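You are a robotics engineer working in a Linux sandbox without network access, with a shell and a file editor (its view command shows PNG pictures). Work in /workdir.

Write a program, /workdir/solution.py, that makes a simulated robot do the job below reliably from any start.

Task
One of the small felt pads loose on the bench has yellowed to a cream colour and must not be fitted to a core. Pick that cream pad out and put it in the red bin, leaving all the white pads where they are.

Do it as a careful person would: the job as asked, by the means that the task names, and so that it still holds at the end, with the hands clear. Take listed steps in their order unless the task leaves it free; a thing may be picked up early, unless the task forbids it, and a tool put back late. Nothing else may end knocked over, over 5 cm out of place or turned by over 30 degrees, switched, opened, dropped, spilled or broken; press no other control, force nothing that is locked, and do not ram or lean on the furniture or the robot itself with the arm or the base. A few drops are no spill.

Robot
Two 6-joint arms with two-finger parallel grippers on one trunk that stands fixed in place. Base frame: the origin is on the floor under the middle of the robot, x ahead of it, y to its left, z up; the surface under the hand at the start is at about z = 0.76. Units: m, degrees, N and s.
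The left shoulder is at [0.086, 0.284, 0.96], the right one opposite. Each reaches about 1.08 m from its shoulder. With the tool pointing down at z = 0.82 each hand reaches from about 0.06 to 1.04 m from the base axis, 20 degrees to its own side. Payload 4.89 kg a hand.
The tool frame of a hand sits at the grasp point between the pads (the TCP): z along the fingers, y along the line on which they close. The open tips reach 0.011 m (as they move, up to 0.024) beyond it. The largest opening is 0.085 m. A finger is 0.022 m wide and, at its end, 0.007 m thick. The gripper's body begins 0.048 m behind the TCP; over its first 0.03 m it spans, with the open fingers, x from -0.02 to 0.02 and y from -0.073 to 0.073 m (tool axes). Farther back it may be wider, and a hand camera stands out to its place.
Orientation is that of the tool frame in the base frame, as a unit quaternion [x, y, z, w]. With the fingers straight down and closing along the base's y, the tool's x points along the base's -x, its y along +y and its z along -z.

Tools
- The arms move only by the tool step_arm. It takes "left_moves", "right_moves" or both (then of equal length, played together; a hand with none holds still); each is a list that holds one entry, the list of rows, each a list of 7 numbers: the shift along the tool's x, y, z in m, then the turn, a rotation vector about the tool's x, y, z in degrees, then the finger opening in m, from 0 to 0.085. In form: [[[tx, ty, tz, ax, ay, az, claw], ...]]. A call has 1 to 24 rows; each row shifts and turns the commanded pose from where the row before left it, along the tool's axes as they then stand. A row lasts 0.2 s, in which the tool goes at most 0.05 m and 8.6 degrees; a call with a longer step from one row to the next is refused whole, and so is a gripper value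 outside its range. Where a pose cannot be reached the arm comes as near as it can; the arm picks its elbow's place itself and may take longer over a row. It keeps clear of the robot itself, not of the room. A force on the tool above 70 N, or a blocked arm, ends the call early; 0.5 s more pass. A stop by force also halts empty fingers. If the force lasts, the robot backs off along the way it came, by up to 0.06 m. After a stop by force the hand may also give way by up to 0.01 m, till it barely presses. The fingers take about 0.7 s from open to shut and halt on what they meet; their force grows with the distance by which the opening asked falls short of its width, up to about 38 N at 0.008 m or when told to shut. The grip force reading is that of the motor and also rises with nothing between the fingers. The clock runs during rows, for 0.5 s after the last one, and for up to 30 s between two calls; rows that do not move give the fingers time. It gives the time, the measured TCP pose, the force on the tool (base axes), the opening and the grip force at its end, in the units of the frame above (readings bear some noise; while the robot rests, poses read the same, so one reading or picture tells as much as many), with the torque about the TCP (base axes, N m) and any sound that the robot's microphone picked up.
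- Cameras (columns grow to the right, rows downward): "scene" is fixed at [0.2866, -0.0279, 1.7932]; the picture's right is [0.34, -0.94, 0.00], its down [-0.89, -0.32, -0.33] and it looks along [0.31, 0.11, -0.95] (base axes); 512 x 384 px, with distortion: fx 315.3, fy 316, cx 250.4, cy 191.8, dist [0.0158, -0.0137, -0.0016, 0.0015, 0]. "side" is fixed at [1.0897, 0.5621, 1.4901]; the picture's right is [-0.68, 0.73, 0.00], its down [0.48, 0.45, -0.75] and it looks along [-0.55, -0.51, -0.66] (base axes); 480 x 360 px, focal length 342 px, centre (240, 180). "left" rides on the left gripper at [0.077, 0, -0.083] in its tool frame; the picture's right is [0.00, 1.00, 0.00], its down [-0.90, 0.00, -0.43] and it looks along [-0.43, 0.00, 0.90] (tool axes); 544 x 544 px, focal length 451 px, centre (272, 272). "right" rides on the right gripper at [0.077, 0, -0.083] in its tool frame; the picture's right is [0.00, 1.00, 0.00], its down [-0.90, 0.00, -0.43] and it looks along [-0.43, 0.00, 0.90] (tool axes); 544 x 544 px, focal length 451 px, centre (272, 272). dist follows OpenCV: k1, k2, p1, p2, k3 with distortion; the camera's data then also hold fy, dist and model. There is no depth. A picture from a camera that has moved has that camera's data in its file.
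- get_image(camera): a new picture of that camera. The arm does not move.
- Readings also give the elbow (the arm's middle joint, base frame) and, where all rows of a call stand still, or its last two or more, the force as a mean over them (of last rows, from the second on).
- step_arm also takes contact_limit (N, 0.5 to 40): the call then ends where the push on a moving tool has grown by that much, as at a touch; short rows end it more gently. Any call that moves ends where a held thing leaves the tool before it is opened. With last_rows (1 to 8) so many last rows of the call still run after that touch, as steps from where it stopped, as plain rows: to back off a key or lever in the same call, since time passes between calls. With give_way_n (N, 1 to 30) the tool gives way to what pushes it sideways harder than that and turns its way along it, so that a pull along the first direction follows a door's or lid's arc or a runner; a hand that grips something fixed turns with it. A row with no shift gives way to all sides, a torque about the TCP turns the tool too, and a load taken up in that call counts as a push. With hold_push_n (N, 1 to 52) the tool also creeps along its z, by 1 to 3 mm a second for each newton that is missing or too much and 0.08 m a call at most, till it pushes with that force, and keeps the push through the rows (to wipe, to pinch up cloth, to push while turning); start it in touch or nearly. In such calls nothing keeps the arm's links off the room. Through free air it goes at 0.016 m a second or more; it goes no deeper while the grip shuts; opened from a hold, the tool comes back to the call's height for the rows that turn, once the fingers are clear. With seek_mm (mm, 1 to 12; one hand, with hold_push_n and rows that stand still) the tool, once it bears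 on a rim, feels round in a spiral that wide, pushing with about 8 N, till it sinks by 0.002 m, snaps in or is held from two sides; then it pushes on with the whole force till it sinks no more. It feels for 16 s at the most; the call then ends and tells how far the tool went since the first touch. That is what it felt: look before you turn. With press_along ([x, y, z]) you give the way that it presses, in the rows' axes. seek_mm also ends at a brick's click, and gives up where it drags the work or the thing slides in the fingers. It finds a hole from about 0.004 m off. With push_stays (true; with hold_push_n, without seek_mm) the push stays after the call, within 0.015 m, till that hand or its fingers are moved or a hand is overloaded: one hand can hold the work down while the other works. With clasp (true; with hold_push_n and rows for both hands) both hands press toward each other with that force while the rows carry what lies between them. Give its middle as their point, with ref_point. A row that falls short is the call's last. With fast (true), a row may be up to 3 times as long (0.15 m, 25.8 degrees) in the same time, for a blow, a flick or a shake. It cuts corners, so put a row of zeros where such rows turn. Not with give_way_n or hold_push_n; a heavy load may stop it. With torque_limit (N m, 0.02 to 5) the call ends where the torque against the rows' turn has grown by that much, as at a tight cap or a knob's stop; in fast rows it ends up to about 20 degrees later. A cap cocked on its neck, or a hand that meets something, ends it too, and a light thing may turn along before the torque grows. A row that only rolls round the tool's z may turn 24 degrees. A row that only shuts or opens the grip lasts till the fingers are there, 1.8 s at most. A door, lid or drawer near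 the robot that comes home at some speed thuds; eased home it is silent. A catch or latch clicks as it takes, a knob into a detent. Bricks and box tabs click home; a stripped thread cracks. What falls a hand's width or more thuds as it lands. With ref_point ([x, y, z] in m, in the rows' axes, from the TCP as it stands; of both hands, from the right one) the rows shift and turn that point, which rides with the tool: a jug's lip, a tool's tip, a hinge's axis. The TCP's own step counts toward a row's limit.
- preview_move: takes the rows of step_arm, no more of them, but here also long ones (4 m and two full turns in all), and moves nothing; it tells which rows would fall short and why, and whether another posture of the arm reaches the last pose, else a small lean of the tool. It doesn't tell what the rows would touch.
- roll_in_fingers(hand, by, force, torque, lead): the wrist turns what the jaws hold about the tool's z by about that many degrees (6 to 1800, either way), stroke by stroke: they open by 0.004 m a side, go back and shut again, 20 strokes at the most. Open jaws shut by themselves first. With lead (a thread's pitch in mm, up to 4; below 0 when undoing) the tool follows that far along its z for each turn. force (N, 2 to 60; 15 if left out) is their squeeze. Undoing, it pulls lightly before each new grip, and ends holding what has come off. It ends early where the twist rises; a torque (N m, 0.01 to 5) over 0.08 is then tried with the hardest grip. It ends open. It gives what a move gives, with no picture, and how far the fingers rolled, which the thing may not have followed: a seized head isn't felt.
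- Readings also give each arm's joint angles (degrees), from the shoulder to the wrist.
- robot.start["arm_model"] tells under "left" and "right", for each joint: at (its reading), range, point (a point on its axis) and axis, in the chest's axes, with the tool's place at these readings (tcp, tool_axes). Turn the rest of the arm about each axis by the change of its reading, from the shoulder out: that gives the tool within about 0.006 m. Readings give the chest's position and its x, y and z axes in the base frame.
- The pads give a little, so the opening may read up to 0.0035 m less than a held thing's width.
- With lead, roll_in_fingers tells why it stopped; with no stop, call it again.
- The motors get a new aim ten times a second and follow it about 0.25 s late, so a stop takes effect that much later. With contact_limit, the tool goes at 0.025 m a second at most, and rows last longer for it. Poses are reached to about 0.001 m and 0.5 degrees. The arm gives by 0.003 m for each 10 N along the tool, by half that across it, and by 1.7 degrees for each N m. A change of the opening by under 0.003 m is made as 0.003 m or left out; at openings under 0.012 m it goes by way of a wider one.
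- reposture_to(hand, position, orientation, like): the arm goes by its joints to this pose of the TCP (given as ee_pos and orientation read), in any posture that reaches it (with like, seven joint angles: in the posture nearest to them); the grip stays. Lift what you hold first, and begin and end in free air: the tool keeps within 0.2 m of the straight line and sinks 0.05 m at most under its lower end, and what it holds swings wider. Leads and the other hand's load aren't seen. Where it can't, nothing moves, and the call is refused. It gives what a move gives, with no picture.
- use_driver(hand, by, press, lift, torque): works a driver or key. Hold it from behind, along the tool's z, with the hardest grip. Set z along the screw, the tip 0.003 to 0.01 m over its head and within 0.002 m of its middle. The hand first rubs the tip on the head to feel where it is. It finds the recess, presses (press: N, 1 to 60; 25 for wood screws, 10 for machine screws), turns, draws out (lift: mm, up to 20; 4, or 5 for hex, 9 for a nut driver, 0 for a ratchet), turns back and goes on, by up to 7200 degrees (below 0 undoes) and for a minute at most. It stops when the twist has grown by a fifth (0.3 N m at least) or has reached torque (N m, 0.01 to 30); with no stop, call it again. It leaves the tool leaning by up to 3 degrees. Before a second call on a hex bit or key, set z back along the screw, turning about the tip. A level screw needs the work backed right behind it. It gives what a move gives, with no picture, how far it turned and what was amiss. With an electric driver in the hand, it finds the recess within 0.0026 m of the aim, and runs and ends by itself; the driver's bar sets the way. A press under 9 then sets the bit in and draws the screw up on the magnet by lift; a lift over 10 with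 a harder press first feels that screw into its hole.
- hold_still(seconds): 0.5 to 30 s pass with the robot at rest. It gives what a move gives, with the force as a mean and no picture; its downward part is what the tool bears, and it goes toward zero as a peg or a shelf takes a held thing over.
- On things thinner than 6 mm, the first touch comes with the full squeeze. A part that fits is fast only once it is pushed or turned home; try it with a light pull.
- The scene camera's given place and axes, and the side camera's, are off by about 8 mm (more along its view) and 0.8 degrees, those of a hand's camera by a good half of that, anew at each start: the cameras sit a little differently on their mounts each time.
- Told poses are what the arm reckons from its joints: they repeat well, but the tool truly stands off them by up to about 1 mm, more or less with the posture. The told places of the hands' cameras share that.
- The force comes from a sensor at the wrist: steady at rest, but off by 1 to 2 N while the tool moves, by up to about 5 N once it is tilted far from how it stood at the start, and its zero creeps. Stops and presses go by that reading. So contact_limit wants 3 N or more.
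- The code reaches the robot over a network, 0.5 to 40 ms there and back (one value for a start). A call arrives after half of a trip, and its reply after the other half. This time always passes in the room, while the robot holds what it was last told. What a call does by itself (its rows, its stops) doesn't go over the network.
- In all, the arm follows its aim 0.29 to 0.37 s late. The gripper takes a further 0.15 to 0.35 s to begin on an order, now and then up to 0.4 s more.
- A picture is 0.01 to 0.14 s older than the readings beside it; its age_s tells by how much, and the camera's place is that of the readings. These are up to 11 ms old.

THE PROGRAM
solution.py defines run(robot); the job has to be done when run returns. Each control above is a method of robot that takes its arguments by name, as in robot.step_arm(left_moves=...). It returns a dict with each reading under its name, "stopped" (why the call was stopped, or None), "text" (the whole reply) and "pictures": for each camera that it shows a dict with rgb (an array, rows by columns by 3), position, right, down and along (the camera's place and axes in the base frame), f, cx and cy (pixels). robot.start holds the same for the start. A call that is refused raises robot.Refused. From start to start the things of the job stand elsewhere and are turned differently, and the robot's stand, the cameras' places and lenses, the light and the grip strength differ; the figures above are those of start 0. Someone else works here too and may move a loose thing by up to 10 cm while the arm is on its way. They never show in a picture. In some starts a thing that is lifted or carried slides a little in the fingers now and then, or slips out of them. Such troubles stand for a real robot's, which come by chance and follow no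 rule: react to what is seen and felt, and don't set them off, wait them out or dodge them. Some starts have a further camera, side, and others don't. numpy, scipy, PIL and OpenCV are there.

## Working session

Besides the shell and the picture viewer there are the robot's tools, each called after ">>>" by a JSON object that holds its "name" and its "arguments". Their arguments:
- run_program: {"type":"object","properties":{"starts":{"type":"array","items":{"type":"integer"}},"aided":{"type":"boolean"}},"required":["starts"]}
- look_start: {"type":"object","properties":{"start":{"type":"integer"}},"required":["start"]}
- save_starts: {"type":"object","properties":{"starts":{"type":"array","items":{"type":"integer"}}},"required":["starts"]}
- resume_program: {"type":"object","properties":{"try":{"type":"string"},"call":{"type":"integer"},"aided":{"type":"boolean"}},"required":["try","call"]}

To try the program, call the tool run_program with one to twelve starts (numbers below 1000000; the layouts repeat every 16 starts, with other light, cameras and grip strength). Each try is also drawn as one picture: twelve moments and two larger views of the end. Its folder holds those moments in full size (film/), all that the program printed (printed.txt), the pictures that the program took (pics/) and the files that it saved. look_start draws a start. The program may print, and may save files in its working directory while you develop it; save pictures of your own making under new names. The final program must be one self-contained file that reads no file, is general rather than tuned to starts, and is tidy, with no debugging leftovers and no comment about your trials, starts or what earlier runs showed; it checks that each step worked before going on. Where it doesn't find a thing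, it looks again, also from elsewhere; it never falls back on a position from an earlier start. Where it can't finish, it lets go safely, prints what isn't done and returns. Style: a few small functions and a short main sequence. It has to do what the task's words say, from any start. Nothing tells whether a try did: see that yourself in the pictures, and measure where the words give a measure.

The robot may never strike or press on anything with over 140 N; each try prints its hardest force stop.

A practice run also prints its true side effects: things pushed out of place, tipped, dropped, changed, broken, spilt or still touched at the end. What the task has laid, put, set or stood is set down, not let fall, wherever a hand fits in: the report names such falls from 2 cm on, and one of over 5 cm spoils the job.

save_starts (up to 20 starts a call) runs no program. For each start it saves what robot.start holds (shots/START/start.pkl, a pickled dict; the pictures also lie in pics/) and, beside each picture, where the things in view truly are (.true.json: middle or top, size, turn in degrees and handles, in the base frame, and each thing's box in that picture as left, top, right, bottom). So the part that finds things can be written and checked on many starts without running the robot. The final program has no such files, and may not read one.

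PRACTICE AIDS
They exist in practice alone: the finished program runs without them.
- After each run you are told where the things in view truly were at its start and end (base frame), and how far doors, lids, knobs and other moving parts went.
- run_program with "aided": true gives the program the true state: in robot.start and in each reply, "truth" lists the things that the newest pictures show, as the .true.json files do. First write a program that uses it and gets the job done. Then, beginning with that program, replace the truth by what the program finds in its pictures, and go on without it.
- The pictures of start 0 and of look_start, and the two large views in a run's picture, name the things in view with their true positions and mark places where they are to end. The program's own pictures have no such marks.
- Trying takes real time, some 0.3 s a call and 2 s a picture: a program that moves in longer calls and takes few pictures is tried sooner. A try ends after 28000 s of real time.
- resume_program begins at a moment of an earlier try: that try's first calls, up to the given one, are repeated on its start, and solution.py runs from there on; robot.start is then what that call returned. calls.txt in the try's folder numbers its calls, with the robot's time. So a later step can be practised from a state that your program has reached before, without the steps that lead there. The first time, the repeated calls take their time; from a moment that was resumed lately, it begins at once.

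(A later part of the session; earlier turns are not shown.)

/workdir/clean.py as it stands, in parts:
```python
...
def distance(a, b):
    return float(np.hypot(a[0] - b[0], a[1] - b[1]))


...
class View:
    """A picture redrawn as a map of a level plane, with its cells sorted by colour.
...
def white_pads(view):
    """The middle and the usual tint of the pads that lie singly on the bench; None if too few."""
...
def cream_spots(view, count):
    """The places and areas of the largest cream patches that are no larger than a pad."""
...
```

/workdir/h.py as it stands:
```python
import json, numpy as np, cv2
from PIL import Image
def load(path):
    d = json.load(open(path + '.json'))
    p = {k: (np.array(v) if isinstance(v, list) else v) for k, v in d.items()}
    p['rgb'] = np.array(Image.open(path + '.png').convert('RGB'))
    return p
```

>>> {"name": "save_starts", "arguments": {"starts": [360,361,362,363,364,365,366,367,368,369,370,371,372,373,374,375,376,377,378,379]}}

```text
shots/360: start.pkl, pics/000_scene.true.json, pics/000_right.true.json, pics/000_left.true.json, pics/000_side.true.json
shots/361: start.pkl, pics/000_scene.true.json, pics/000_right.true.json, pics/000_left.true.json, pics/000_side.true.json
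shots/362: start.pkl, pics/000_scene.true.json, pics/000_right.true.json, pics/000_left.true.json, pics/000_side.true.json
shots/363: start.pkl, pics/000_scene.true.json, pics/000_right.true.json, pics/000_left.true.json, pics/000_side.true.json
shots/364: start.pkl, pics/000_scene.true.json, pics/000_right.true.json, pics/000_left.true.json, pics/000_side.true.json
shots/365: start.pkl, pics/000_scene.true.json, pics/000_right.true.json, pics/000_left.true.json, pics/000_side.true.json
shots/366: start.pkl, pics/000_scene.true.json, pics/000_right.true.json, pics/000_left.true.json, pics/000_side.true.json
shots/367: start.pkl, pics/000_scene.true.json, pics/000_right.true.json, pics/000_left.true.json, pics/000_side.true.json
shots/368: start.pkl, pics/000_scene.true.json, pics/000_right.true.json, pics/000_left.true.json, pics/000_side.true.json
shots/369: start.pkl, pics/000_scene.true.json, pics/000_right.true.json, pics/000_left.true.json, pics/000_side.true.json
shots/370: start.pkl, pics/000_scene.true.json, pics/000_right.true.json, pics/000_left.true.json, pics/000_side.true.json
shots/371: start.pkl, pics/000_scene.true.json, pics/000_right.true.json, pics/000_left.true.json, pics/000_side.true.json
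shots/372: start.pkl, pics/000_scene.true.json, pics/000_right.true.json, pics/000_left.true.json, pics/000_side.true.json
shots/373: start.pkl, pics/000_scene.true.json, pics/000_right.true.json, pics/000_left.true.json, pics/000_side.true.json
shots/374: start.pkl, pics/000_scene.true.json, pics/000_right.true.json, pics/000_left.true.json, pics/000_side.true.json
shots/375: start.pkl, pics/000_scene.true.json, pics/000_right.true.json, pics/000_left.true.json, pics/000_side.true.json
shots/376: start.pkl, pics/000_scene.true.json, pics/000_right.true.json, pics/000_left.true.json, pics/000_side.true.json
shots/377: start.pkl, pics/000_scene.true.json, pics/000_right.true.json, pics/000_left.true.json, pics/000_side.true.json
shots/378: start.pkl, pics/000_scene.true.json, pics/000_right.true.json, pics/000_left.true.json, pics/000_side.true.json
shots/379: start.pkl, pics/000_scene.true.json, pics/000_right.true.json, pics/000_left.true.json, pics/000_side.true.json
```

>>> {"name": "save_starts", "arguments": {"starts": [380,381,382,383,384,385,386,387,388,389,390,391,392,393,394,395,396,397,398,399]}}

```text
shots/380: start.pkl, pics/000_scene.true.json, pics/000_right.true.json, pics/000_left.true.json, pics/000_side.true.json
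shots/381: start.pkl, pics/000_scene.true.json, pics/000_right.true.json, pics/000_left.true.json, pics/000_side.true.json
shots/382: start.pkl, pics/000_scene.true.json, pics/000_right.true.json, pics/000_left.true.json, pics/000_side.true.json
shots/383: start.pkl, pics/000_scene.true.json, pics/000_right.true.json, pics/000_left.true.json, pics/000_side.true.json
shots/384: start.pkl, pics/000_scene.true.json, pics/000_right.true.json, pics/000_left.true.json, pics/000_side.true.json
shots/385: start.pkl, pics/000_scene.true.json, pics/000_right.true.json, pics/000_left.true.json, pics/000_side.true.json
shots/386: start.pkl, pics/000_scene.true.json, pics/000_right.true.json, pics/000_left.true.json, pics/000_side.true.json
shots/387: start.pkl, pics/000_scene.true.json, pics/000_right.true.json, pics/000_left.true.json, pics/000_side.true.json
shots/388: start.pkl, pics/000_scene.true.json, pics/000_right.true.json, pics/000_left.true.json, pics/000_side.true.json
shots/389: start.pkl, pics/000_scene.true.json, pics/000_right.true.json, pics/000_left.true.json, pics/000_side.true.json
shots/390: start.pkl, pics/000_scene.true.json, pics/000_right.true.json, pics/000_left.true.json, pics/000_side.true.json
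shots/391: start.pkl, pics/000_scene.true.json, pics/000_right.true.json, pics/000_left.true.json, pics/000_side.true.json
shots/392: start.pkl, pics/000_scene.true.json, pics/000_right.true.json, pics/000_left.true.json, pics/000_side.true.json
shots/393: start.pkl, pics/000_scene.true.json, pics/000_right.true.json, pics/000_left.true.json, pics/000_side.true.json
shots/394: start.pkl, pics/000_scene.true.json, pics/000_right.true.json, pics/000_left.true.json, pics/000_side.true.json
shots/395: start.pkl, pics/000_scene.true.json, pics/000_right.true.json, pics/000_left.true.json, pics/000_side.true.json
shots/396: start.pkl, pics/000_scene.true.json, pics/000_right.true.json, pics/000_left.true.json, pics/000_side.true.json
shots/397: start.pkl, pics/000_scene.true.json, pics/000_right.true.json, pics/000_left.true.json, pics/000_side.true.json
shots/398: start.pkl, pics/000_scene.true.json, pics/000_right.true.json, pics/000_left.true.json, pics/000_side.true.json
shots/399: start.pkl, pics/000_scene.true.json, pics/000_right.true.json, pics/000_left.true.json, pics/000_side.true.json
```

```bash
cd /workdir && cat > t4.py <<'EOF'
import sys, pickle, glob, json, warnings
from h import *
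import clean as S
from multiprocessing import Pool
def truth(s):
    for c in ['scene','side','left']:
        try: t=json.load(open(f'shots/{s}/pics/000_{c}.true.json'))
        except FileNotFoundError: continue
        things = t if isinstance(t,list) else t.get('things',t)
        for th in things:
            m=th.get('middle')
            if th['name']=='reservoir pad' and abs(th.get('turn',th.get('turned',0))+119)<1.5: return np.array(m)
def one(s):
    st=pickle.load(open(f'shots/{s}/start.pkl','rb'))
    t=truth(s); out=f'{s} '
    res={}
    for c in ['scene','side','left']:
        if c not in st['pictures']: continue
        p=st['pictures'][c]
        if c=='left': cen,half,cell=(0.8,0.2),0.3,0.0015
        else: cen,half,cell=S.BENCH_MIDDLE,S.BENCH_HALF,0.0025
        pads=S.white_pads(S.View(p,cen,half,cell))
        if pads is None: out+=f'{c}: nowhite | '; continue
        v=S.View(p,cen,half,cell,pads[1])
        sp=S.cream_spots(v,6)
        rank=next((i for i,(xy,a) in enumerate(sp) if S.distance(xy,t)<0.04),None)
        near=(np.linalg.norm(v.xy-t[:2],axis=2)<0.03)&v.pale
        gl=v.glaring[near].mean() if near.any() else -1
        out+=f'{c}: r{rank} a{sp[rank][1]*1e6 if rank is not None else 0:.0f} g{gl:.2f} L{np.median(v.level[near]) if near.any() else 0:.0f} w{np.round(pads[1],2)} | '
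        res[c]=(rank, sp[rank][1] if rank is not None else 0, gl)
    return out,res
if __name__=='__main__':
    print(open('shots/300/pics/000_scene.true.json').read()[:300])
    with Pool(2) as P: R=P.map(one, range(300,400))
    for out,res in R:
        if any(r[0]!=0 or r[1]<300e-6 for r in res.values()) or 'nowhite' in out: print(out)
EOF
time python t4.py
```

```text
{"time_s": 0.0, "things": [{"name": "reservoir pad", "centre": [0.862, 0.196, 0.769], "size": [0.032, 0.018, 0.03], "yaw": -119.0, "tilt": 90, "foot_top_z": [0.76, 0.778], "box": [230, 319, 244, 334]}, {"name": "reject bin", "centre": [0.623, -0.168, 0.802], "size": [0.153, 0.203, 0.085], "yaw": 175multiprocessing.pool.RemoteTraceback: 
"""
Traceback (most recent call last):
  File "/workdir/t4.py", line 26, in one
    rank=next((i for i,(xy,a) in enumerate(sp) if S.distance(xy,t)<0.04),None)
  File "/workdir/t4.py", line 26, in <genexpr>
    rank=next((i for i,(xy,a) in enumerate(sp) if S.distance(xy,t)<0.04),None)
                                                  ~~~~~~~~~~^^^^^^
  File "/workdir/clean.py", line 49, in distance
    return float(np.hypot(a[0] - b[0], a[1] - b[1]))
                                 ~^^^
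TypeError: 'NoneType' object is not subscriptable
"""

The above exception was the direct cause of the following exception:

Traceback (most recent call last):
  File "/workdir/t4.py", line 34, in <module>
    with Pool(2) as P: R=P.map(one, range(300,400))
                         ~~~~~^^^^^^^^^^^^^^^^^^^^^
TypeError: 'NoneType' object is not subscriptable

real	0m1.771s
user	0m2.370s
sys	0m0.281s
```

```bash
cd /workdir && python - <<'EOF'
s=open('t4.py').read()
s=s.replace("m=th.get('middle')","m=th.get('centre')").replace("th.get('turn',th.get('turned',0))","th.get('yaw',0)").replace("    print(open('shots/300/pics/000_scene.true.json').read()[:300])\n","")
s=s.replace("    t=truth(s); out","    t=truth(s)\n    if t is None: t=truth(s%16)\n    out")
open('t4.py','w').write(s)
EOF
time python t4.py
```

```text
300 scene: r1 a624 g0.00 L209 w[0.05 0.  ] | side: r0 a873 g0.00 L202 w[-0.01 -0.04] | left: r0 a945 g0.00 L191 w[ 0.01 -0.02] | 
302 scene: r1 a701 g0.00 L198 w[0.06 0.01] | side: r0 a867 g0.00 L191 w[ 0.03 -0.  ] | left: nowhite | 
303 scene: r1 a378 g0.37 L239 w[-0.06 -0.05] | side: rNone a0 g0.56 L251 w[-0.  0.] | left: r0 a398 g0.32 L219 w[-0.15 -0.1 ] | 
306 scene: r0 a695 g0.00 L216 w[ 0.04 -0.01] | side: r1 a766 g0.00 L210 w[0.06 0.  ] | left: r0 a996 g0.00 L159 w[ 0.02 -0.02] | 
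307 scene: r1 a637 g0.00 L194 w[0.03 0.02] | side: nowhite | left: r0 a919 g0.00 L177 w[0.08 0.04] | 
309 scene: r0 a655 g0.00 L213 w[-0. -0.] | side: nowhite | left: r0 a948 g0.00 L205 w[-0.01 -0.03] | 
310 scene: r1 a551 g0.00 L211 w[ 0.01 -0.01] | side: r1 a736 g0.00 L207 w[-0.02 -0.04] | left: r0 a904 g0.00 L189 w[ 0.04 -0.02] | 
311 scene: r0 a657 g0.00 L171 w[-0.03 -0.03] | side: r1 a864 g0.00 L202 w[ 0.   -0.02] | left: r0 a895 g0.00 L165 w[-0.03 -0.03] | 
312 scene: rNone a0 g0.65 L255 w[-0.03  0.  ] | side: r4 a277 g0.41 L234 w[0.02 0.02] | left: r0 a173 g0.34 L220 w[-0.01 -0.01] | 
313 scene: r2 a650 g0.00 L215 w[0.03 0.  ] | side: r1 a825 g0.00 L203 w[0.04 0.  ] | left: r0 a999 g0.00 L170 w[0.08 0.02] | 
314 scene: r0 a638 g0.44 L239 w[-0.02  0.  ] | side: r1 a853 g0.00 L218 w[-0.06 -0.04] | left: r0 a874 g0.00 L214 w[0.03 0.  ] | 
315 scene: r0 a741 g0.00 L208 w[0.03 0.02] | side: nowhite | left: r0 a997 g0.00 L167 w[0.13 0.05] | 
317 scene: r3 a105 g0.04 L203 w[-0.03 -0.02] | side: r0 a698 g0.00 L213 w[-0.06 -0.06] | left: r0 a793 g0.00 L214 w[ 0.01 -0.05] | 
318 scene: r3 a185 g0.42 L236 w[0.04 0.  ] | side: r4 a65 g0.00 L235 w[-0.06 -0.03] | left: r0 a67 g0.40 L225 w[-0.01 -0.02] | 
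320 scene: r0 a631 g0.00 L219 w[ 0.03 -0.01] | side: r1 a703 g0.00 L221 w[ 0.03 -0.02] | left: r0 a907 g0.00 L164 w[-0.   -0.03] | 
322 scene: r3 a515 g0.56 L243 w[0.02 0.03] | side: r2 a394 g0.41 L234 w[0.01 0.02] | left: r0 a567 g0.00 L214 w[0.05 0.02] | 
324 scene: r0 a630 g0.00 L201 w[0.03 0.02] | side: r0 a762 g0.00 L211 w[-0.   -0.02] | left: r0 a177 g0.03 L84 w[0.09 0.02] | 
325 scene: r2 a555 g0.00 L219 w[ 0.06 -0.01] | side: nowhite | left: r0 a238 g0.45 L226 w[0.12 0.03] | 
326 scene: r0 a600 g0.00 L227 w[-0.01 -0.  ] | side: r1 a388 g0.57 L246 w[0.03 0.01] | left: r0 a906 g0.00 L202 w[0.06 0.03] | 
327 scene: r1 a565 g0.00 L216 w[0.05 0.  ] | side: r2 a643 g0.00 L219 w[0.07 0.01] | left: r0 a837 g0.00 L196 w[0.04 0.  ] | 
328 scene: r2 a539 g0.00 L204 w[0.03 0.03] | side: r1 a709 g0.00 L210 w[0.   0.01] | left: r0 a862 g0.00 L169 w[0.03 0.02] | 
329 scene: r0 a713 g0.00 L184 w[-0.02 -0.01] | side: rNone a0 g0.56 L252 w[-0.  0.] | left: r0 a752 g0.00 L163 w[-0.08 -0.04] | 
330 scene: r0 a684 g0.00 L212 w[-0.01 -0.02] | side: nowhite | left: r0 a1013 g0.00 L150 w[ 0.02 -0.  ] | 
331 scene: rNone a0 g0.53 L243 w[0.03 0.03] | side: r0 a584 g0.53 L244 w[0.02 0.01] | left: nowhite | 
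332 scene: r0 a691 g0.00 L208 w[ 0.01 -0.02] | side: r1 a685 g0.00 L225 w[ 0.01 -0.02] | left: r0 a979 g0.00 L182 w[0.06 0.01] | 
334 scene: r2 a388 g0.00 L234 w[-0.01 -0.02] | side: r0 a580 g0.00 L228 w[-0.04 -0.05] | left: r0 a711 g0.00 L206 w[-0.04 -0.03] | 
335 scene: rNone a0 g0.57 L252 w[-0.01  0.01] | side: nowhite | left: r0 a808 g0.00 L203 w[ 0.04 -0.01] | 
336 scene: rNone a0 g0.00 L235 w[-0.04 -0.02] | side: rNone a0 g0.09 L242 w[-0.08 -0.02] | left: r0 a269 g0.41 L228 w[-0.01 -0.01] | 
337 scene: r1 a615 g0.00 L186 w[0.02 0.01] | side: r0 a825 g0.00 L192 w[0.05 0.03] | left: r0 a987 g0.00 L164 w[0.07 0.03] | 
338 scene: r1 a472 g0.01 L240 w[-0.01 -0.01] | side: r1 a311 g0.58 L249 w[0.02 0.01] | left: r0 a639 g0.00 L199 w[0.04 0.  ] | 
339 scene: r1 a886 g0.00 L160 w[0.05 0.02] | side: r0 a892 g0.00 L208 w[0.04 0.02] | left: r0 a1016 g0.00 L166 w[0.03 0.02] | 
340 scene: r0 a610 g0.57 L243 w[ 0.05 -0.01] | side: rNone a0 g0.62 L254 w[-0.03 -0.01] | left: r0 a764 g0.00 L206 w[ 0.   -0.03] | 
341 scene: rNone a0 g0.66 L249 w[0.03 0.03] | side: r0 a463 g0.00 L220 w[0.02 0.01] | left: r0 a723 g0.00 L206 w[ 0.01 -0.  ] | 
342 scene: r3 a602 g0.00 L209 w[-0.   -0.01] | side: nowhite | left: r0 a476 g0.39 L219 w[ 0.03 -0.01] | 
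343 scene: r0 a683 g0.00 L216 w[-0.03 -0.05] | side: nowhite | left: r0 a900 g0.00 L192 w[-0.01 -0.02] | 
344 scene: r1 a600 g0.00 L213 w[0.09 0.02] | side: r0 a942 g0.00 L214 w[ 0.   -0.02] | left: r0 a929 g0.00 L180 w[ 0.03 -0.01] | 
345 scene: r0 a608 g0.00 L199 w[-0.06 -0.05] | side: nowhite | left: r0 a969 g0.00 L182 w[-0.04 -0.04] | 
346 scene: r0 a679 g0.00 L209 w[0.06 0.01] | side: nowhite | left: nowhite | 
347 scene: r1 a603 g0.00 L224 w[-0.15 -0.08] | side: r1 a598 g0.00 L233 w[-0.03 -0.04] | left: r0 a920 g0.00 L162 w[-0.02 -0.04] | 
348 scene: r1 a714 g0.00 L190 w[-0.05 -0.04] | side: r0 a865 g0.00 L195 w[-0.08 -0.07] | left: r0 a937 g0.00 L155 w[-0.05 -0.05] | 
350 scene: r0 a417 g0.55 L244 w[-0.   -0.02] | side: r0 a273 g0.04 L237 w[ 0.01 -0.01] | left: r0 a744 g0.37 L227 w[ 0.01 -0.02] | 
351 scene: r0 a699 g0.00 L193 w[ 0.01 -0.02] | side: r1 a655 g0.00 L190 w[ 0.   -0.02] | left: r0 a869 g0.00 L186 w[0.11 0.03] | 
352 scene: r1 a760 g0.00 L214 w[-0.03 -0.04] | side: r0 a782 g0.00 L168 w[-0.01 -0.04] | left: r0 a936 g0.00 L165 w[-0.01 -0.04] | 
353 scene: r0 a750 g0.00 L214 w[-0.04 -0.05] | side: nowhite | left: r0 a948 g0.00 L210 w[-0.04 -0.05] | 
356 scene: r1 a218 g0.00 L235 w[-0.02 -0.01] | side: nowhite | left: r0 a794 g0.00 L154 w[ 0.02 -0.  ] | 
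357 scene: r0 a697 g0.00 L211 w[-0.02 -0.02] | side: r1 a759 g0.00 L216 w[-0.1  -0.04] | left: r0 a978 g0.00 L193 w[-0.04 -0.02] | 
358 scene: r0 a755 g0.00 L187 w[-0.02 -0.01] | side: r1 a744 g0.06 L234 w[ 0.02 -0.01] | left: r0 a983 g0.00 L168 w[ 0.03 -0.  ] | 
359 scene: r0 a741 g0.00 L217 w[-0.01 -0.05] | side: nowhite | left: r0 a855 g0.07 L221 w[-0.1  -0.08] | 
361 scene: r1 a630 g0.00 L220 w[0.01 0.  ] | side: r1 a510 g0.05 L227 w[-0.02 -0.01] | left: nowhite | 
362 scene: r0 a662 g0.00 L201 w[-0.07 -0.05] | side: nowhite | left: nowhite | 
363 scene: r0 a640 g0.00 L188 w[ 0.02 -0.  ] | side: r1 a718 g0.00 L202 w[0.05 0.01] | left: r0 a943 g0.09 L204 w[ 0.04 -0.  ] | 
364 scene: r0 a617 g0.00 L216 w[0.07 0.03] | side: nowhite | left: r0 a898 g0.00 L169 w[0.05 0.02] | 
367 scene: rNone a0 g0.00 L224 w[-0.02 -0.02] | side: nowhite | left: r0 a163 g0.40 L216 w[0. 0.] | 
370 scene: r0 a656 g0.00 L208 w[-0.08 -0.08] | side: nowhite | left: r0 a968 g0.00 L175 w[-0.01 -0.04] | 
372 scene: r0 a569 g0.68 L250 w[-0.04 -0.03] | side: r0 a664 g0.20 L227 w[ 0.05 -0.  ] | left: nowhite | 
374 scene: r0 a672 g0.00 L204 w[ 0.01 -0.02] | side: r2 a146 g0.59 L250 w[-0.06 -0.03] | left: r0 a1046 g0.00 L174 w[-0.01 -0.03] | 
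375 scene: r0 a637 g0.00 L210 w[0.09 0.03] | side: nowhite | left: r0 a1019 g0.00 L183 w[-0.09 -0.03] | 
376 scene: r0 a649 g0.45 L242 w[-0.07 -0.03] | side: nowhite | left: r0 a746 g0.37 L214 w[0.03 0.01] | 
377 scene: r0 a664 g0.00 L199 w[ 0.01 -0.03] | side: r1 a800 g0.00 L160 w[ 0.03 -0.01] | left: r0 a889 g0.00 L188 w[ 0.04 -0.01] | 
378 scene: r1 a261 g0.13 L243 w[-0.05 -0.03] | side: r1 a113 g0.00 L226 w[-0.03 -0.04] | left: r0 a340 g0.00 L197 w[-0.03 -0.03] | 
379 scene: r1 a697 g0.00 L214 w[0.05 0.  ] | side: r0 a865 g0.00 L207 w[-0.07 -0.06] | left: nowhite | 
382 scene: r0 a596 g0.00 L209 w[0.07 0.01] | side: nowhite | left: r0 a923 g0.00 L198 w[0.06 0.  ] | 
383 scene: r0 a714 g0.00 L192 w[-0.01 -0.01] | side: nowhite | left: nowhite | 
385 scene: r0 a679 g0.00 L207 w[0.15 0.06] | side: r3 a641 g0.48 L238 w[0.03 0.02] | left: r0 a1007 g0.25 L204 w[0.1  0.03] | 
386 scene: rNone a0 g0.00 L191 w[-0.08 -0.04] | side: r1 a646 g0.14 L231 w[0.06 0.02] | left: r0 a1020 g0.00 L182 w[0.02 0.01] | 
388 scene: r1 a589 g0.00 L219 w[ 0.03 -0.01] | side: nowhite | left: r0 a909 g0.00 L181 w[ 0.02 -0.01] | 
391 scene: r0 a722 g0.00 L194 w[-0.03 -0.04] | side: nowhite | left: nowhite | 
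392 scene: r0 a643 g0.00 L216 w[-0.03 -0.03] | side: r1 a717 g0.00 L218 w[-0.05 -0.05] | left: r0 a909 g0.00 L197 w[-0.11 -0.08] | 
393 scene: r0 a678 g0.00 L214 w[ 0.02 -0.01] | side: r1 a795 g0.00 L203 w[-0.01 -0.03] | left: r0 a964 g0.00 L171 w[ 0.02 -0.02] | 
394 scene: r0 a652 g0.00 L223 w[0.09 0.04] | side: r0 a799 g0.48 L236 w[0.03 0.02] | left: nowhite | 
395 scene: r0 a719 g0.00 L198 w[-0.02 -0.02] | side: r1 a236 g0.50 L246 w[-0.02 -0.01] | left: nowhite | 
396 scene: r0 a828 g0.00 L185 w[0.04 0.02] | side: r1 a820 g0.00 L208 w[0.06 0.03] | left: r0 a1016 g0.00 L182 w[-0.04 -0.02] | 
397 scene: r1 a500 g0.00 L234 w[0. 0.] | side: r1 a499 g0.04 L237 w[-0.04 -0.03] | left: r0 a879 g0.00 L188 w[-0.04 -0.03] | 
398 scene: r0 a775 g0.48 L240 w[0.02 0.03] | side: r0 a878 g0.00 L191 w[0. 0.] | left: r2 a161 g0.52 L248 w[0.01 0.01] | 
399 scene: r1 a506 g0.17 L231 w[0.04 0.02] | side: r1 a662 g0.00 L228 w[ 0.01 -0.01] | left: nowhite | 
real	0m27.488s
user	0m48.431s
sys	0m3.248s
```

>>> {"name": "run_program", "arguments": {"starts": [312,318,336,367,398,325]}}

```text
start 312: the program ran to its end; ended at 52 s after 27 calls; force stops 0; side effects: none; picture: runs/012_start312/film.png
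truly, at the start (base frame, m): reservoir pad middle [0.912, 0.196, 0.769], turned -119.0 degrees; reject bin middle [0.569, -0.171, 0.802], turned 147.0 degrees; reservoir pad middle [0.75, 0.24, 0.775], turned -90.0 degrees; reservoir pad middle [0.74, 0.19, 0.769], turned -90.0 degrees; reservoir pad middle [0.752, 0.132, 0.769], turned 35.0 degrees; wick sleeve middle [0.797, 0.355, 0.773], turned -102.0 degrees; wick sleeve middle [0.798, 0.36, 0.773], turned -104.0 degrees; reservoir pad middle [0.788, 0.167, 0.769], turned 100.0 degrees; reservoir pad middle [0.812, 0.226, 0.769], turned -46.0 degrees; wick sleeve middle [0.811, 0.364, 0.768], turned -56.0 degrees; reservoir pad middle [0.829, 0.255, 0.769], turned -30.0 degrees; reservoir pad middle [0.75, 0.08, 0.769], turned -90.0 degrees; wick sleeve middle [0.812, 0.354, 0.765], turned -45.0 degrees; wick sleeve middle [0.808, 0.377, 0.768], turned -23.0 degrees; reservoir pad middle [0.832, 0.292, 0.769], turned 5.0 degrees; wick sleeve middle [0.806, 0.399, 0.768], turned -31.0 degrees
truly, at the end (base frame, m): reservoir pad middle [0.571, -0.174, 0.772], turned 146.0 degrees; reject bin middle [0.569, -0.171, 0.802], turned 147.0 degrees; bench scale tare button middle [0.624, -0.535, 0.779], slid to -0.0 (shut 0.0, open 0.002); batch card middle [0.66, -0.68, 0.761], turned -86.0 degrees; bench scale middle [0.71, -0.48, 0.769], turned -90.0 degrees
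truly, parts that move: bench scale tare button slides from 0 (shut) to 2 (open) mm: -0 at the start, -0 to -0 on the way, -0 at the end
judge_pad cream [0.9145, 0.191, 0.769] yaw 61  a952
judge_pad cream [0.9195, 0.197, 0.769] yaw 61  a974
camera_error [0.0062, -0.0001] -> [0.9133, 0.1971, 0.769]
creep left t22.8 short 0.0004 z0.7869 yaw61 lean0 w0.0505 
creep left t39.8 short 0.0004 z0.7884 yaw-34 lean0 w0.0145 touch
The cream pad is in the red bin.

start 318: the program ran to its end; ended at 142 s after 74 calls; force stops 0; side effects: none; picture: runs/012_start318/film.png
truly, at the start (base frame, m): reservoir pad middle [0.862, 0.196, 0.769], turned -119.0 degrees; reject bin middle [0.621, -0.152, 0.802], turned 94.0 degrees; reservoir pad middle [0.7, 0.24, 0.775], turned -90.0 degrees; reservoir pad middle [0.69, 0.19, 0.769], turned -90.0 degrees; wick sleeve middle [0.747, 0.355, 0.773], turned -102.0 degrees; wick sleeve middle [0.748, 0.36, 0.773], turned -104.0 degrees; wick sleeve middle [0.751, 0.369, 0.77], turned -105.0 degrees; reservoir pad middle [0.702, 0.132, 0.769], turned 35.0 degrees; wick sleeve middle [0.761, 0.364, 0.768], turned -56.0 degrees; reservoir pad middle [0.762, 0.226, 0.769], turned -46.0 degrees; wick sleeve middle [0.758, 0.377, 0.768], turned -23.0 degrees; wick sleeve middle [0.762, 0.354, 0.765], turned -45.0 degrees; reservoir pad middle [0.738, 0.167, 0.769], turned 100.0 degrees; wick sleeve middle [0.74, 0.444, 0.776], turned 18.0 degrees; reservoir pad middle [0.779, 0.255, 0.769], turned -30.0 degrees; wick sleeve middle [0.756, 0.399, 0.768], turned -31.0 degrees
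truly, at the end (base frame, m): reservoir pad middle [0.862, 0.196, 0.769], turned -119.0 degrees; reject bin middle [0.621, -0.152, 0.802], turned 94.0 degrees; bench scale tare button middle [0.574, -0.535, 0.779], slid to -0.0 (shut 0.0, open 0.002); batch card middle [0.61, -0.68, 0.761], turned -86.0 degrees; bench scale middle [0.66, -0.48, 0.769], turned -90.0 degrees
truly, parts that move: bench scale tare button slides from 0 (shut) to 2 (open) mm: -0 at the start, -0 to -0 on the way, -0 at the end
judge_pad cream [0.9925, 0.6723, 0.809] yaw 19  a1482
judge_pad cream [1.0046, 0.6849, 0.801] yaw 90  a1366
camera_error [-0.0008, 0.0129] -> [1.0054, 0.6721, 0.801]
Setback: two looks at the cream pad disagree
judge_pad cream [0.9915, 0.6707, 0.809] yaw 203  a1490
judge_pad cream [1.0027, 0.6841, 0.801] yaw 90  a1372
camera_error [-0.0023, 0.0132] -> [1.0049, 0.6709, 0.801]
Setback: two looks at the cream pad disagree
judge_pad cream [0.9911, 0.6696, 0.809] yaw 16  a1481
judge_pad cream [1.0028, 0.689, 0.805] yaw 90  a1412
Setback: the cream pad is no longer seen where it was
judge_pad cream [0.9912, 0.6708, 0.809] yaw 197  a1482
judge_pad cream [1.0026, 0.6899, 0.805] yaw 90  a1411
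Setback: the cream pad is no longer seen where it was
judge_pad cream [0.9916, 0.6692, 0.809] yaw 197  a1474
judge_pad cream [1.0038, 0.6844, 0.801] yaw 90  a1374
Setback: the cream pad is no longer seen where it was
judge_pad cream [0.9919, 0.6698, 0.809] yaw 196  a1478
judge_pad cream [1.0041, 0.6851, 0.803] yaw 90  a1393
Setback: the cream pad is no longer seen where it was
judge_pad cream [0.9917, 0.6717, 0.809] yaw 19  a1480
judge_pad cream [1.0037, 0.6852, 0.801] yaw 90  a1374
Setback: the cream pad is no longer seen where it was
judge_pad cream [0.9908, 0.6711, 0.809] yaw 20  a1488
judge_pad cream [1.0016, 0.6922, 0.805] yaw 90  a1416
Setback: the cream pad is no longer seen where it was
judge_pad cream [0.9915, 0.6724, 0.809] yaw 21  a1484
judge_pad cream [1.0029, 0.6865, 0.801] yaw 90  a1376
Setback: the cream pad is no longer seen where it was
judge_pad cream [0.9918, 0.6703, 0.809] yaw 196  a1472
judge_pad cream [1.0021, 0.6905, 0.807] yaw 91  a1428
Setback: the cream pad is no longer seen where it was
Not done: the cream pad is not in the red bin.

start 336: the program ran to its end; ended at 61 s after 32 calls; force stops 0; side effects: none; picture: runs/012_start336/film.png
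truly, at the start (base frame, m): reservoir pad middle [0.912, 0.246, 0.769], turned -119.0 degrees; reject bin middle [0.507, -0.175, 0.802], turned -52.0 degrees; reservoir pad middle [0.74, 0.24, 0.769], turned -90.0 degrees; reservoir pad middle [0.75, 0.29, 0.775], turned -90.0 degrees; bench scale middle [0.71, -0.43, 0.769], turned -90.0 degrees; reservoir pad middle [0.752, 0.182, 0.769], turned 35.0 degrees; bench scale tare button middle [0.624, -0.485, 0.779], slid to -0.0 (shut 0.0, open 0.002); reservoir pad middle [0.75, 0.13, 0.769], turned -90.0 degrees; reservoir pad middle [0.788, 0.217, 0.769], turned 100.0 degrees; reservoir pad middle [0.812, 0.276, 0.769], turned -46.0 degrees; reservoir pad middle [0.805, 0.168, 0.769], turned 60.0 degrees; reservoir pad middle [0.76, 0.08, 0.769], turned -90.0 degrees; reservoir pad middle [0.829, 0.305, 0.769], turned -30.0 degrees; reservoir pad middle [0.835, 0.208, 0.769], turned 20.0 degrees; reservoir pad middle [0.832, 0.342, 0.769], turned 5.0 degrees; wick sleeve middle [0.798, 0.41, 0.773], turned -104.0 degrees
truly, at the end (base frame, m): reservoir pad middle [0.514, -0.18, 0.772], turned 127.0 degrees; reject bin middle [0.507, -0.175, 0.802], turned -52.0 degrees; bench scale tare button middle [0.624, -0.485, 0.779], slid to -0.0 (shut 0.0, open 0.002); batch card middle [0.66, -0.63, 0.761], turned -86.0 degrees
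truly, parts that move: bench scale tare button slides from 0 (shut) to 2 (open) mm: -0 at the start, -0 to -0 on the way, -0 at the end
solution.py:279: RuntimeWarning: Mean of empty slice.
  if view.pale[side | end].mean() < 0.75:
  ret = ret.dtype.type(ret / rcount)
solution.py:283: RuntimeWarning: Mean of empty slice.
  return "glaring" if view.glaring[side].mean() > 0.3 else "other"
judge_pad other [0.618, 0.071, 0.769] yaw 177  a0
judge_pad cream [0.9165, 0.2455, 0.769] yaw 61  a964
judge_pad cream [0.9135, 0.2505, 0.769] yaw 61  a999
camera_error [0.0019, 0.0046] -> [0.9116, 0.2459, 0.769]
creep left t34.3 short -0.0001 z0.7864 yaw61 lean0 w0.0504 
creep left t50.0 short 0.0050 z0.7930 yaw-53 lean0 w0.0147 touch
The cream pad is in the red bin.

start 367: the program ran to its end; ended at 323 s after 164 calls; force stops 0; side effects: none; picture: runs/012_start367/film.png
truly, at the start (base frame, m): reservoir pad middle [0.962, 0.246, 0.769], turned -119.0 degrees; reject bin middle [0.954, -0.164, 0.802], turned -87.0 degrees; reservoir pad middle [0.79, 0.24, 0.769], turned -90.0 degrees; reservoir pad middle [0.8, 0.29, 0.775], turned -90.0 degrees; reservoir pad middle [0.802, 0.182, 0.769], turned 35.0 degrees; reservoir pad middle [0.8, 0.13, 0.769], turned -90.0 degrees; reservoir pad middle [0.838, 0.217, 0.769], turned 100.0 degrees; reservoir pad middle [0.81, 0.08, 0.769], turned -90.0 degrees
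truly, at the end (base frame, m): reservoir pad middle [0.598, 0.233, 0.769], turned 161.0 degrees; reject bin middle [0.954, -0.164, 0.802], turned -87.0 degrees; bench scale tare button middle [0.674, -0.485, 0.779], slid to -0.0 (shut 0.0, open 0.002)
truly, parts that move: bench scale tare button slides from 0 (shut) to 2 (open) mm: -0 at the start, -0 to -0 on the way, -0 at the end
ing [0.973, 0.249, 0.769] yaw 60  a80
creep left t160.4 short -0.0002 z0.8285 yaw-11 lean6 w0.0852 
judge_pad cream [0.9725, 0.2495, 0.769] yaw 62  a711
judge_pad glaring [0.9625, 0.256, 0.769] yaw 61  a134
creep left t169.4 short -0.0005 z0.8284 yaw62 lean4 w0.0852 
judge_pad glaring [0.9625, 0.2555, 0.769] yaw 61  a148
Setback: the cream pad is no longer seen where it was
judge_pad glaring [0.973, 0.2495, 0.769] yaw 60  a84
creep left t185.7 short 0.0009 z0.8296 yaw-11 lean6 w0.0852 
judge_pad cream [0.9725, 0.249, 0.769] yaw 61  a556
judge_pad glaring [0.963, 0.2555, 0.769] yaw 60  a118
creep left t194.8 short 0.0002 z0.8291 yaw61 lean4 w0.0852 
judge_pad glaring [0.9625, 0.255, 0.769] yaw 61  a215
Setback: the cream pad is no longer seen where it was
judge_pad glaring [0.974, 0.2495, 0.769] yaw 60  a73
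creep left t210.8 short -0.0012 z0.8275 yaw-11 lean6 w0.0852 
judge_pad cream [0.9725, 0.249, 0.769] yaw 61  a856
judge_pad glaring [0.9625, 0.2555, 0.769] yaw 61  a108
creep left t219.8 short -0.0001 z0.8288 yaw61 lean4 w0.0852 
judge_pad glaring [0.962, 0.2555, 0.769] yaw 60  a145
Setback: the cream pad is no longer seen where it was
judge_pad glaring [0.9735, 0.2495, 0.769] yaw 62  a57
creep left t235.7 short -0.0012 z0.8275 yaw-11 lean6 w0.0852 
judge_pad cream [0.9725, 0.249, 0.769] yaw 60  a552
judge_pad glaring [0.9635, 0.2555, 0.769] yaw 61  a145
creep left t244.7 short 0.0000 z0.8289 yaw60 lean4 w0.0852 
judge_pad glaring [0.9625, 0.2555, 0.769] yaw 60  a123
Setback: the cream pad is no longer seen where it was
judge_pad glaring [0.9735, 0.249, 0.769] yaw 61  a88
creep left t260.7 short 0.0001 z0.8288 yaw-11 lean6 w0.0852 
judge_pad cream [0.9725, 0.249, 0.769] yaw 60  a403
judge_pad glaring [0.9635, 0.2555, 0.769] yaw 60  a132
creep left t269.7 short 0.0004 z0.8293 yaw60 lean4 w0.0852 
judge_pad glaring [0.963, 0.2555, 0.769] yaw 60  a156
Setback: the cream pad is no longer seen where it was
judge_pad glaring [0.974, 0.249, 0.769] yaw 62  a97
creep left t285.6 short -0.0003 z0.8284 yaw-11 lean6 w0.0852 
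judge_pad cream [0.9725, 0.249, 0.769] yaw 60  a717
judge_pad glaring [0.963, 0.256, 0.769] yaw 60  a107
creep left t294.6 short -0.0005 z0.8284 yaw60 lean4 w0.0852 
judge_pad cream [0.963, 0.2555, 0.769] yaw 61  a202
camera_error [-0.0002, 0.0099] -> [0.9632, 0.2456, 0.769]
creep left t300.6 short 0.0009 z0.7895 yaw61 lean4 w0.0445 
creep left t315.0 short 0.0077 z0.7927 yaw-19 lean0 w0.0152 touch
Not done: the cream pad is not in the red bin.

start 398: the program ran to its end; ended at 54 s after 29 calls; force stops 0; side effects: none; picture: runs/012_start398/film.png
truly, at the start (base frame, m): reservoir pad middle [0.862, 0.196, 0.769], turned -119.0 degrees; reject bin middle [0.621, -0.152, 0.802], turned 94.0 degrees; reservoir pad middle [0.69, -0.03, 0.769], turned -90.0 degrees; reservoir pad middle [0.75, -0.02, 0.769], turned 70.0 degrees; reservoir pad middle [0.7, 0.24, 0.775], turned -90.0 degrees; bench scale middle [0.66, -0.48, 0.769], turned -90.0 degrees; reservoir pad middle [0.69, 0.19, 0.769], turned -90.0 degrees; reservoir pad middle [0.71, 0.03, 0.769], turned -90.0 degrees; reservoir pad middle [0.863, -0.051, 0.769], turned 153.0 degrees; reservoir pad middle [0.702, 0.132, 0.769], turned 35.0 degrees; reservoir pad middle [0.738, 0.167, 0.769], turned 100.0 degrees; reservoir pad middle [0.785, 0.02, 0.769], turned 10.0 degrees; wick sleeve middle [0.747, 0.355, 0.773], turned -102.0 degrees; reservoir pad middle [0.762, 0.226, 0.769], turned -46.0 degrees; wick sleeve middle [0.748, 0.36, 0.773], turned -104.0 degrees; lid middle [0.89, -0.48, 0.819], turned -90.0 degrees
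truly, at the end (base frame, m): reservoir pad middle [0.624, -0.153, 0.772], turned 119.0 degrees; reject bin middle [0.621, -0.152, 0.802], turned 94.0 degrees; bench scale tare button middle [0.574, -0.535, 0.779], slid to -0.0 (shut 0.0, open 0.002); batch card middle [0.61, -0.68, 0.761], turned -86.0 degrees; bench scale middle [0.66, -0.48, 0.769], turned -90.0 degrees; wick sleeve middle [0.732, 0.505, 0.777], turned 48.0 degrees
truly, parts that move: bench scale tare button slides from 0 (shut) to 2 (open) mm: -0 at the start, -0 to -0 on the way, -0 at the end
judge_pad cream [0.861, 0.192, 0.769] yaw 60  a219
judge_pad glaring [0.867, 0.1935, 0.769] yaw 60  a169
creep left t20.9 short 0.0000 z0.8290 yaw60 lean0 w0.0851 
judge_pad cream [0.8665, 0.1945, 0.769] yaw 61  a264
camera_error [0.0044, -0.0023] -> [0.8621, 0.1968, 0.769]
creep left t27.0 short 0.0003 z0.7868 yaw61 lean0 w0.0504 
creep left t42.7 short 0.0024 z0.7904 yaw-60 lean0 w0.0144 touch
The cream pad is in the red bin.

start 325: the program ran to its end; ended at 78 s after 47 calls; force stops 0; side effects: none; picture: runs/012_start325/film.png
truly, at the start (base frame, m): reservoir pad middle [0.912, 0.247, 0.769], turned -119.0 degrees; reject bin middle [0.627, -0.162, 0.802], turned 147.0 degrees; reservoir pad middle [0.75, 0.29, 0.775], turned -90.0 degrees; reservoir pad middle [0.74, 0.24, 0.769], turned -90.0 degrees; reservoir pad middle [0.752, 0.182, 0.769], turned 35.0 degrees; reservoir pad middle [0.788, 0.217, 0.769], turned 100.0 degrees; reservoir pad middle [0.75, 0.13, 0.769], turned -90.0 degrees; reservoir pad middle [0.812, 0.276, 0.769], turned -46.0 degrees; reservoir pad middle [0.805, 0.168, 0.769], turned 60.0 degrees; reservoir pad middle [0.829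, 0.305, 0.769], turned -30.0 degrees; wick sleeve middle [0.797, 0.406, 0.773], turned -102.0 degrees; reservoir pad middle [0.76, 0.08, 0.769], turned -90.0 degrees; wick sleeve middle [0.798, 0.411, 0.773], turned -104.0 degrees; reservoir pad middle [0.835, 0.208, 0.769], turned 20.0 degrees; reservoir pad middle [0.832, 0.342, 0.769], turned 5.0 degrees; wick sleeve middle [0.801, 0.42, 0.77], turned -105.0 degrees
truly, at the end (base frame, m): reservoir pad middle [0.63, -0.159, 0.772], turned 150.0 degrees; reject bin middle [0.627, -0.162, 0.802], turned 147.0 degrees; bench scale tare button middle [0.624, -0.485, 0.779], slid to -0.0 (shut 0.0, open 0.002); batch card middle [0.66, -0.63, 0.761], turned -86.0 degrees
truly, parts that move: bench scale tare button slides from 0 (shut) to 2 (open) mm: -0 at the start, -0 to -0 on the way, -0 at the end
judge_pad other [0.742, 0.127, 0.775] yaw 40 U a9
judge_pad other [0.8245, 0.0685, 0.775] yaw 53 U a0
judge_pad other [0.7415, 0.178, 0.775] yaw 80 U a0
judge_pad other [0.7515, 0.0785, 0.775] yaw 37 U a9
judge_pad other [0.732, 0.0185, 0.775] yaw 44 U a9
judge_pad cream [0.909, 0.2505, 0.769] yaw 61  a949
judge_pad cream [0.909, 0.245, 0.769] yaw 61  a972
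camera_error [-0.0037, -0.0028] -> [0.9127, 0.2478, 0.769]
creep left t42.4 short 0.0003 z0.7868 yaw61 lean0 w0.0503 
creep left t58.7 short 0.0044 z0.7924 yaw-30 lean0 w0.0148 touch
The cream pad is in the red bin.
```

```bash
cd /workdir && ls runs/012_start318/pics/*.png | head -14; ls runs/012_start367/pics/*.png | head -20; head -20 runs/012_start367/printed.txt; python - <<'EOF'
from PIL import Image
import numpy as np, glob
def sheet(files,out,w=420):
    ims=[np.array(Image.open(f).convert('RGB').resize((w,w))) for f in files]
    while len(ims)%3: ims.append(np.zeros_like(ims[0]))
    Image.fromarray(np.vstack([np.hstack(ims[i:i+3]) for i in range(0,len(ims),3)])).save(out)
f=sorted(glob.glob('runs/012_start318/pics/*.png'))[4:10]; print(f); sheet(f,'s318.png')
f=sorted(glob.glob('runs/012_start367/pics/*.png'))[4:13]; print(f); sheet(f,'s367.png')
EOF
```

```text
runs/012_start318/pics/000_left.png
runs/012_start318/pics/000_right.png
runs/012_start318/pics/000_scene.png
runs/012_start318/pics/000_side.png
runs/012_start318/pics/004_scene.png
runs/012_start318/pics/005_side.png
runs/012_start318/pics/007_left.png
runs/012_start318/pics/010_left.png
runs/012_start318/pics/012_left.png
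runs/012_start318/pics/015_scene.png
runs/012_start318/pics/016_side.png
runs/012_start318/pics/019_left.png
runs/012_start318/pics/021_left.png
runs/012_start318/pics/024_scene.png
runs/012_start367/pics/000_left.png
runs/012_start367/pics/000_right.png
runs/012_start367/pics/000_scene.png
runs/012_start367/pics/000_side.png
runs/012_start367/pics/004_scene.png
runs/012_start367/pics/005_side.png
runs/012_start367/pics/008_right.png
runs/012_start367/pics/010_right.png
runs/012_start367/pics/014_right.png
runs/012_start367/pics/018_right.png
runs/012_start367/pics/022_left.png
runs/012_start367/pics/025_left.png
runs/012_start367/pics/029_right.png
runs/012_start367/pics/033_left.png
runs/012_start367/pics/036_left.png
runs/012_start367/pics/039_left.png
runs/012_start367/pics/042_left.png
runs/012_start367/pics/046_scene.png
runs/012_start367/pics/047_side.png
runs/012_start367/pics/050_left.png
judge_pad glaring [0.794, 0.134, 0.769] yaw 0  a170
creep right t22.1 short 0.0001 z0.8290 yaw44 lean4 w0.0852 
judge_pad other [0.789, 0.1235, 0.775] yaw 44 U a25
judge_pad other [0.6615, 0.103, 0.775] yaw 19 U a0
judge_pad glaring [0.9725, 0.249, 0.769] yaw 61  a103
creep left t60.5 short 0.0004 z0.8291 yaw-12 lean6 w0.0852 
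judge_pad cream [0.973, 0.249, 0.769] yaw 61  a364
judge_pad glaring [0.9625, 0.256, 0.769] yaw 60  a104
creep left t69.5 short 0.0003 z0.8292 yaw61 lean4 w0.0852 
judge_pad glaring [0.9625, 0.2555, 0.769] yaw 62  a167
Setback: the cream pad is no longer seen where it was
judge_pad glaring [0.973, 0.249, 0.769] yaw 61  a70
creep left t85.5 short 0.0005 z0.8292 yaw-11 lean6 w0.0852 
judge_pad cream [0.9725, 0.249, 0.769] yaw 61  a695
judge_pad glaring [0.963, 0.2555, 0.769] yaw 59  a124
creep left t94.5 short -0.0001 z0.8288 yaw61 lean4 w0.0852 
judge_pad glaring [0.9625, 0.255, 0.769] yaw 60  a124
Setback: the cream pad is no longer seen where it was
judge_pad glaring [0.973, 0.249, 0.769] yaw 61  a87
creep left t110.5 short 0.0006 z0.8293 yaw-11 lean6 w0.0852 
['runs/012_start318/pics/004_scene.png', 'runs/012_start318/pics/005_side.png', 'runs/012_start318/pics/007_left.png', 'runs/012_start318/pics/010_left.png', 'runs/012_start318/pics/012_left.png', 'runs/012_start318/pics/015_scene.png']
['runs/012_start367/pics/004_scene.png', 'runs/012_start367/pics/005_side.png', 'runs/012_start367/pics/008_right.png', 'runs/012_start367/pics/010_right.png', 'runs/012_start367/pics/014_right.png', 'runs/012_start367/pics/018_right.png', 'runs/012_start367/pics/022_left.png', 'runs/012_start367/pics/025_left.png', 'runs/012_start367/pics/029_right.png']
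```

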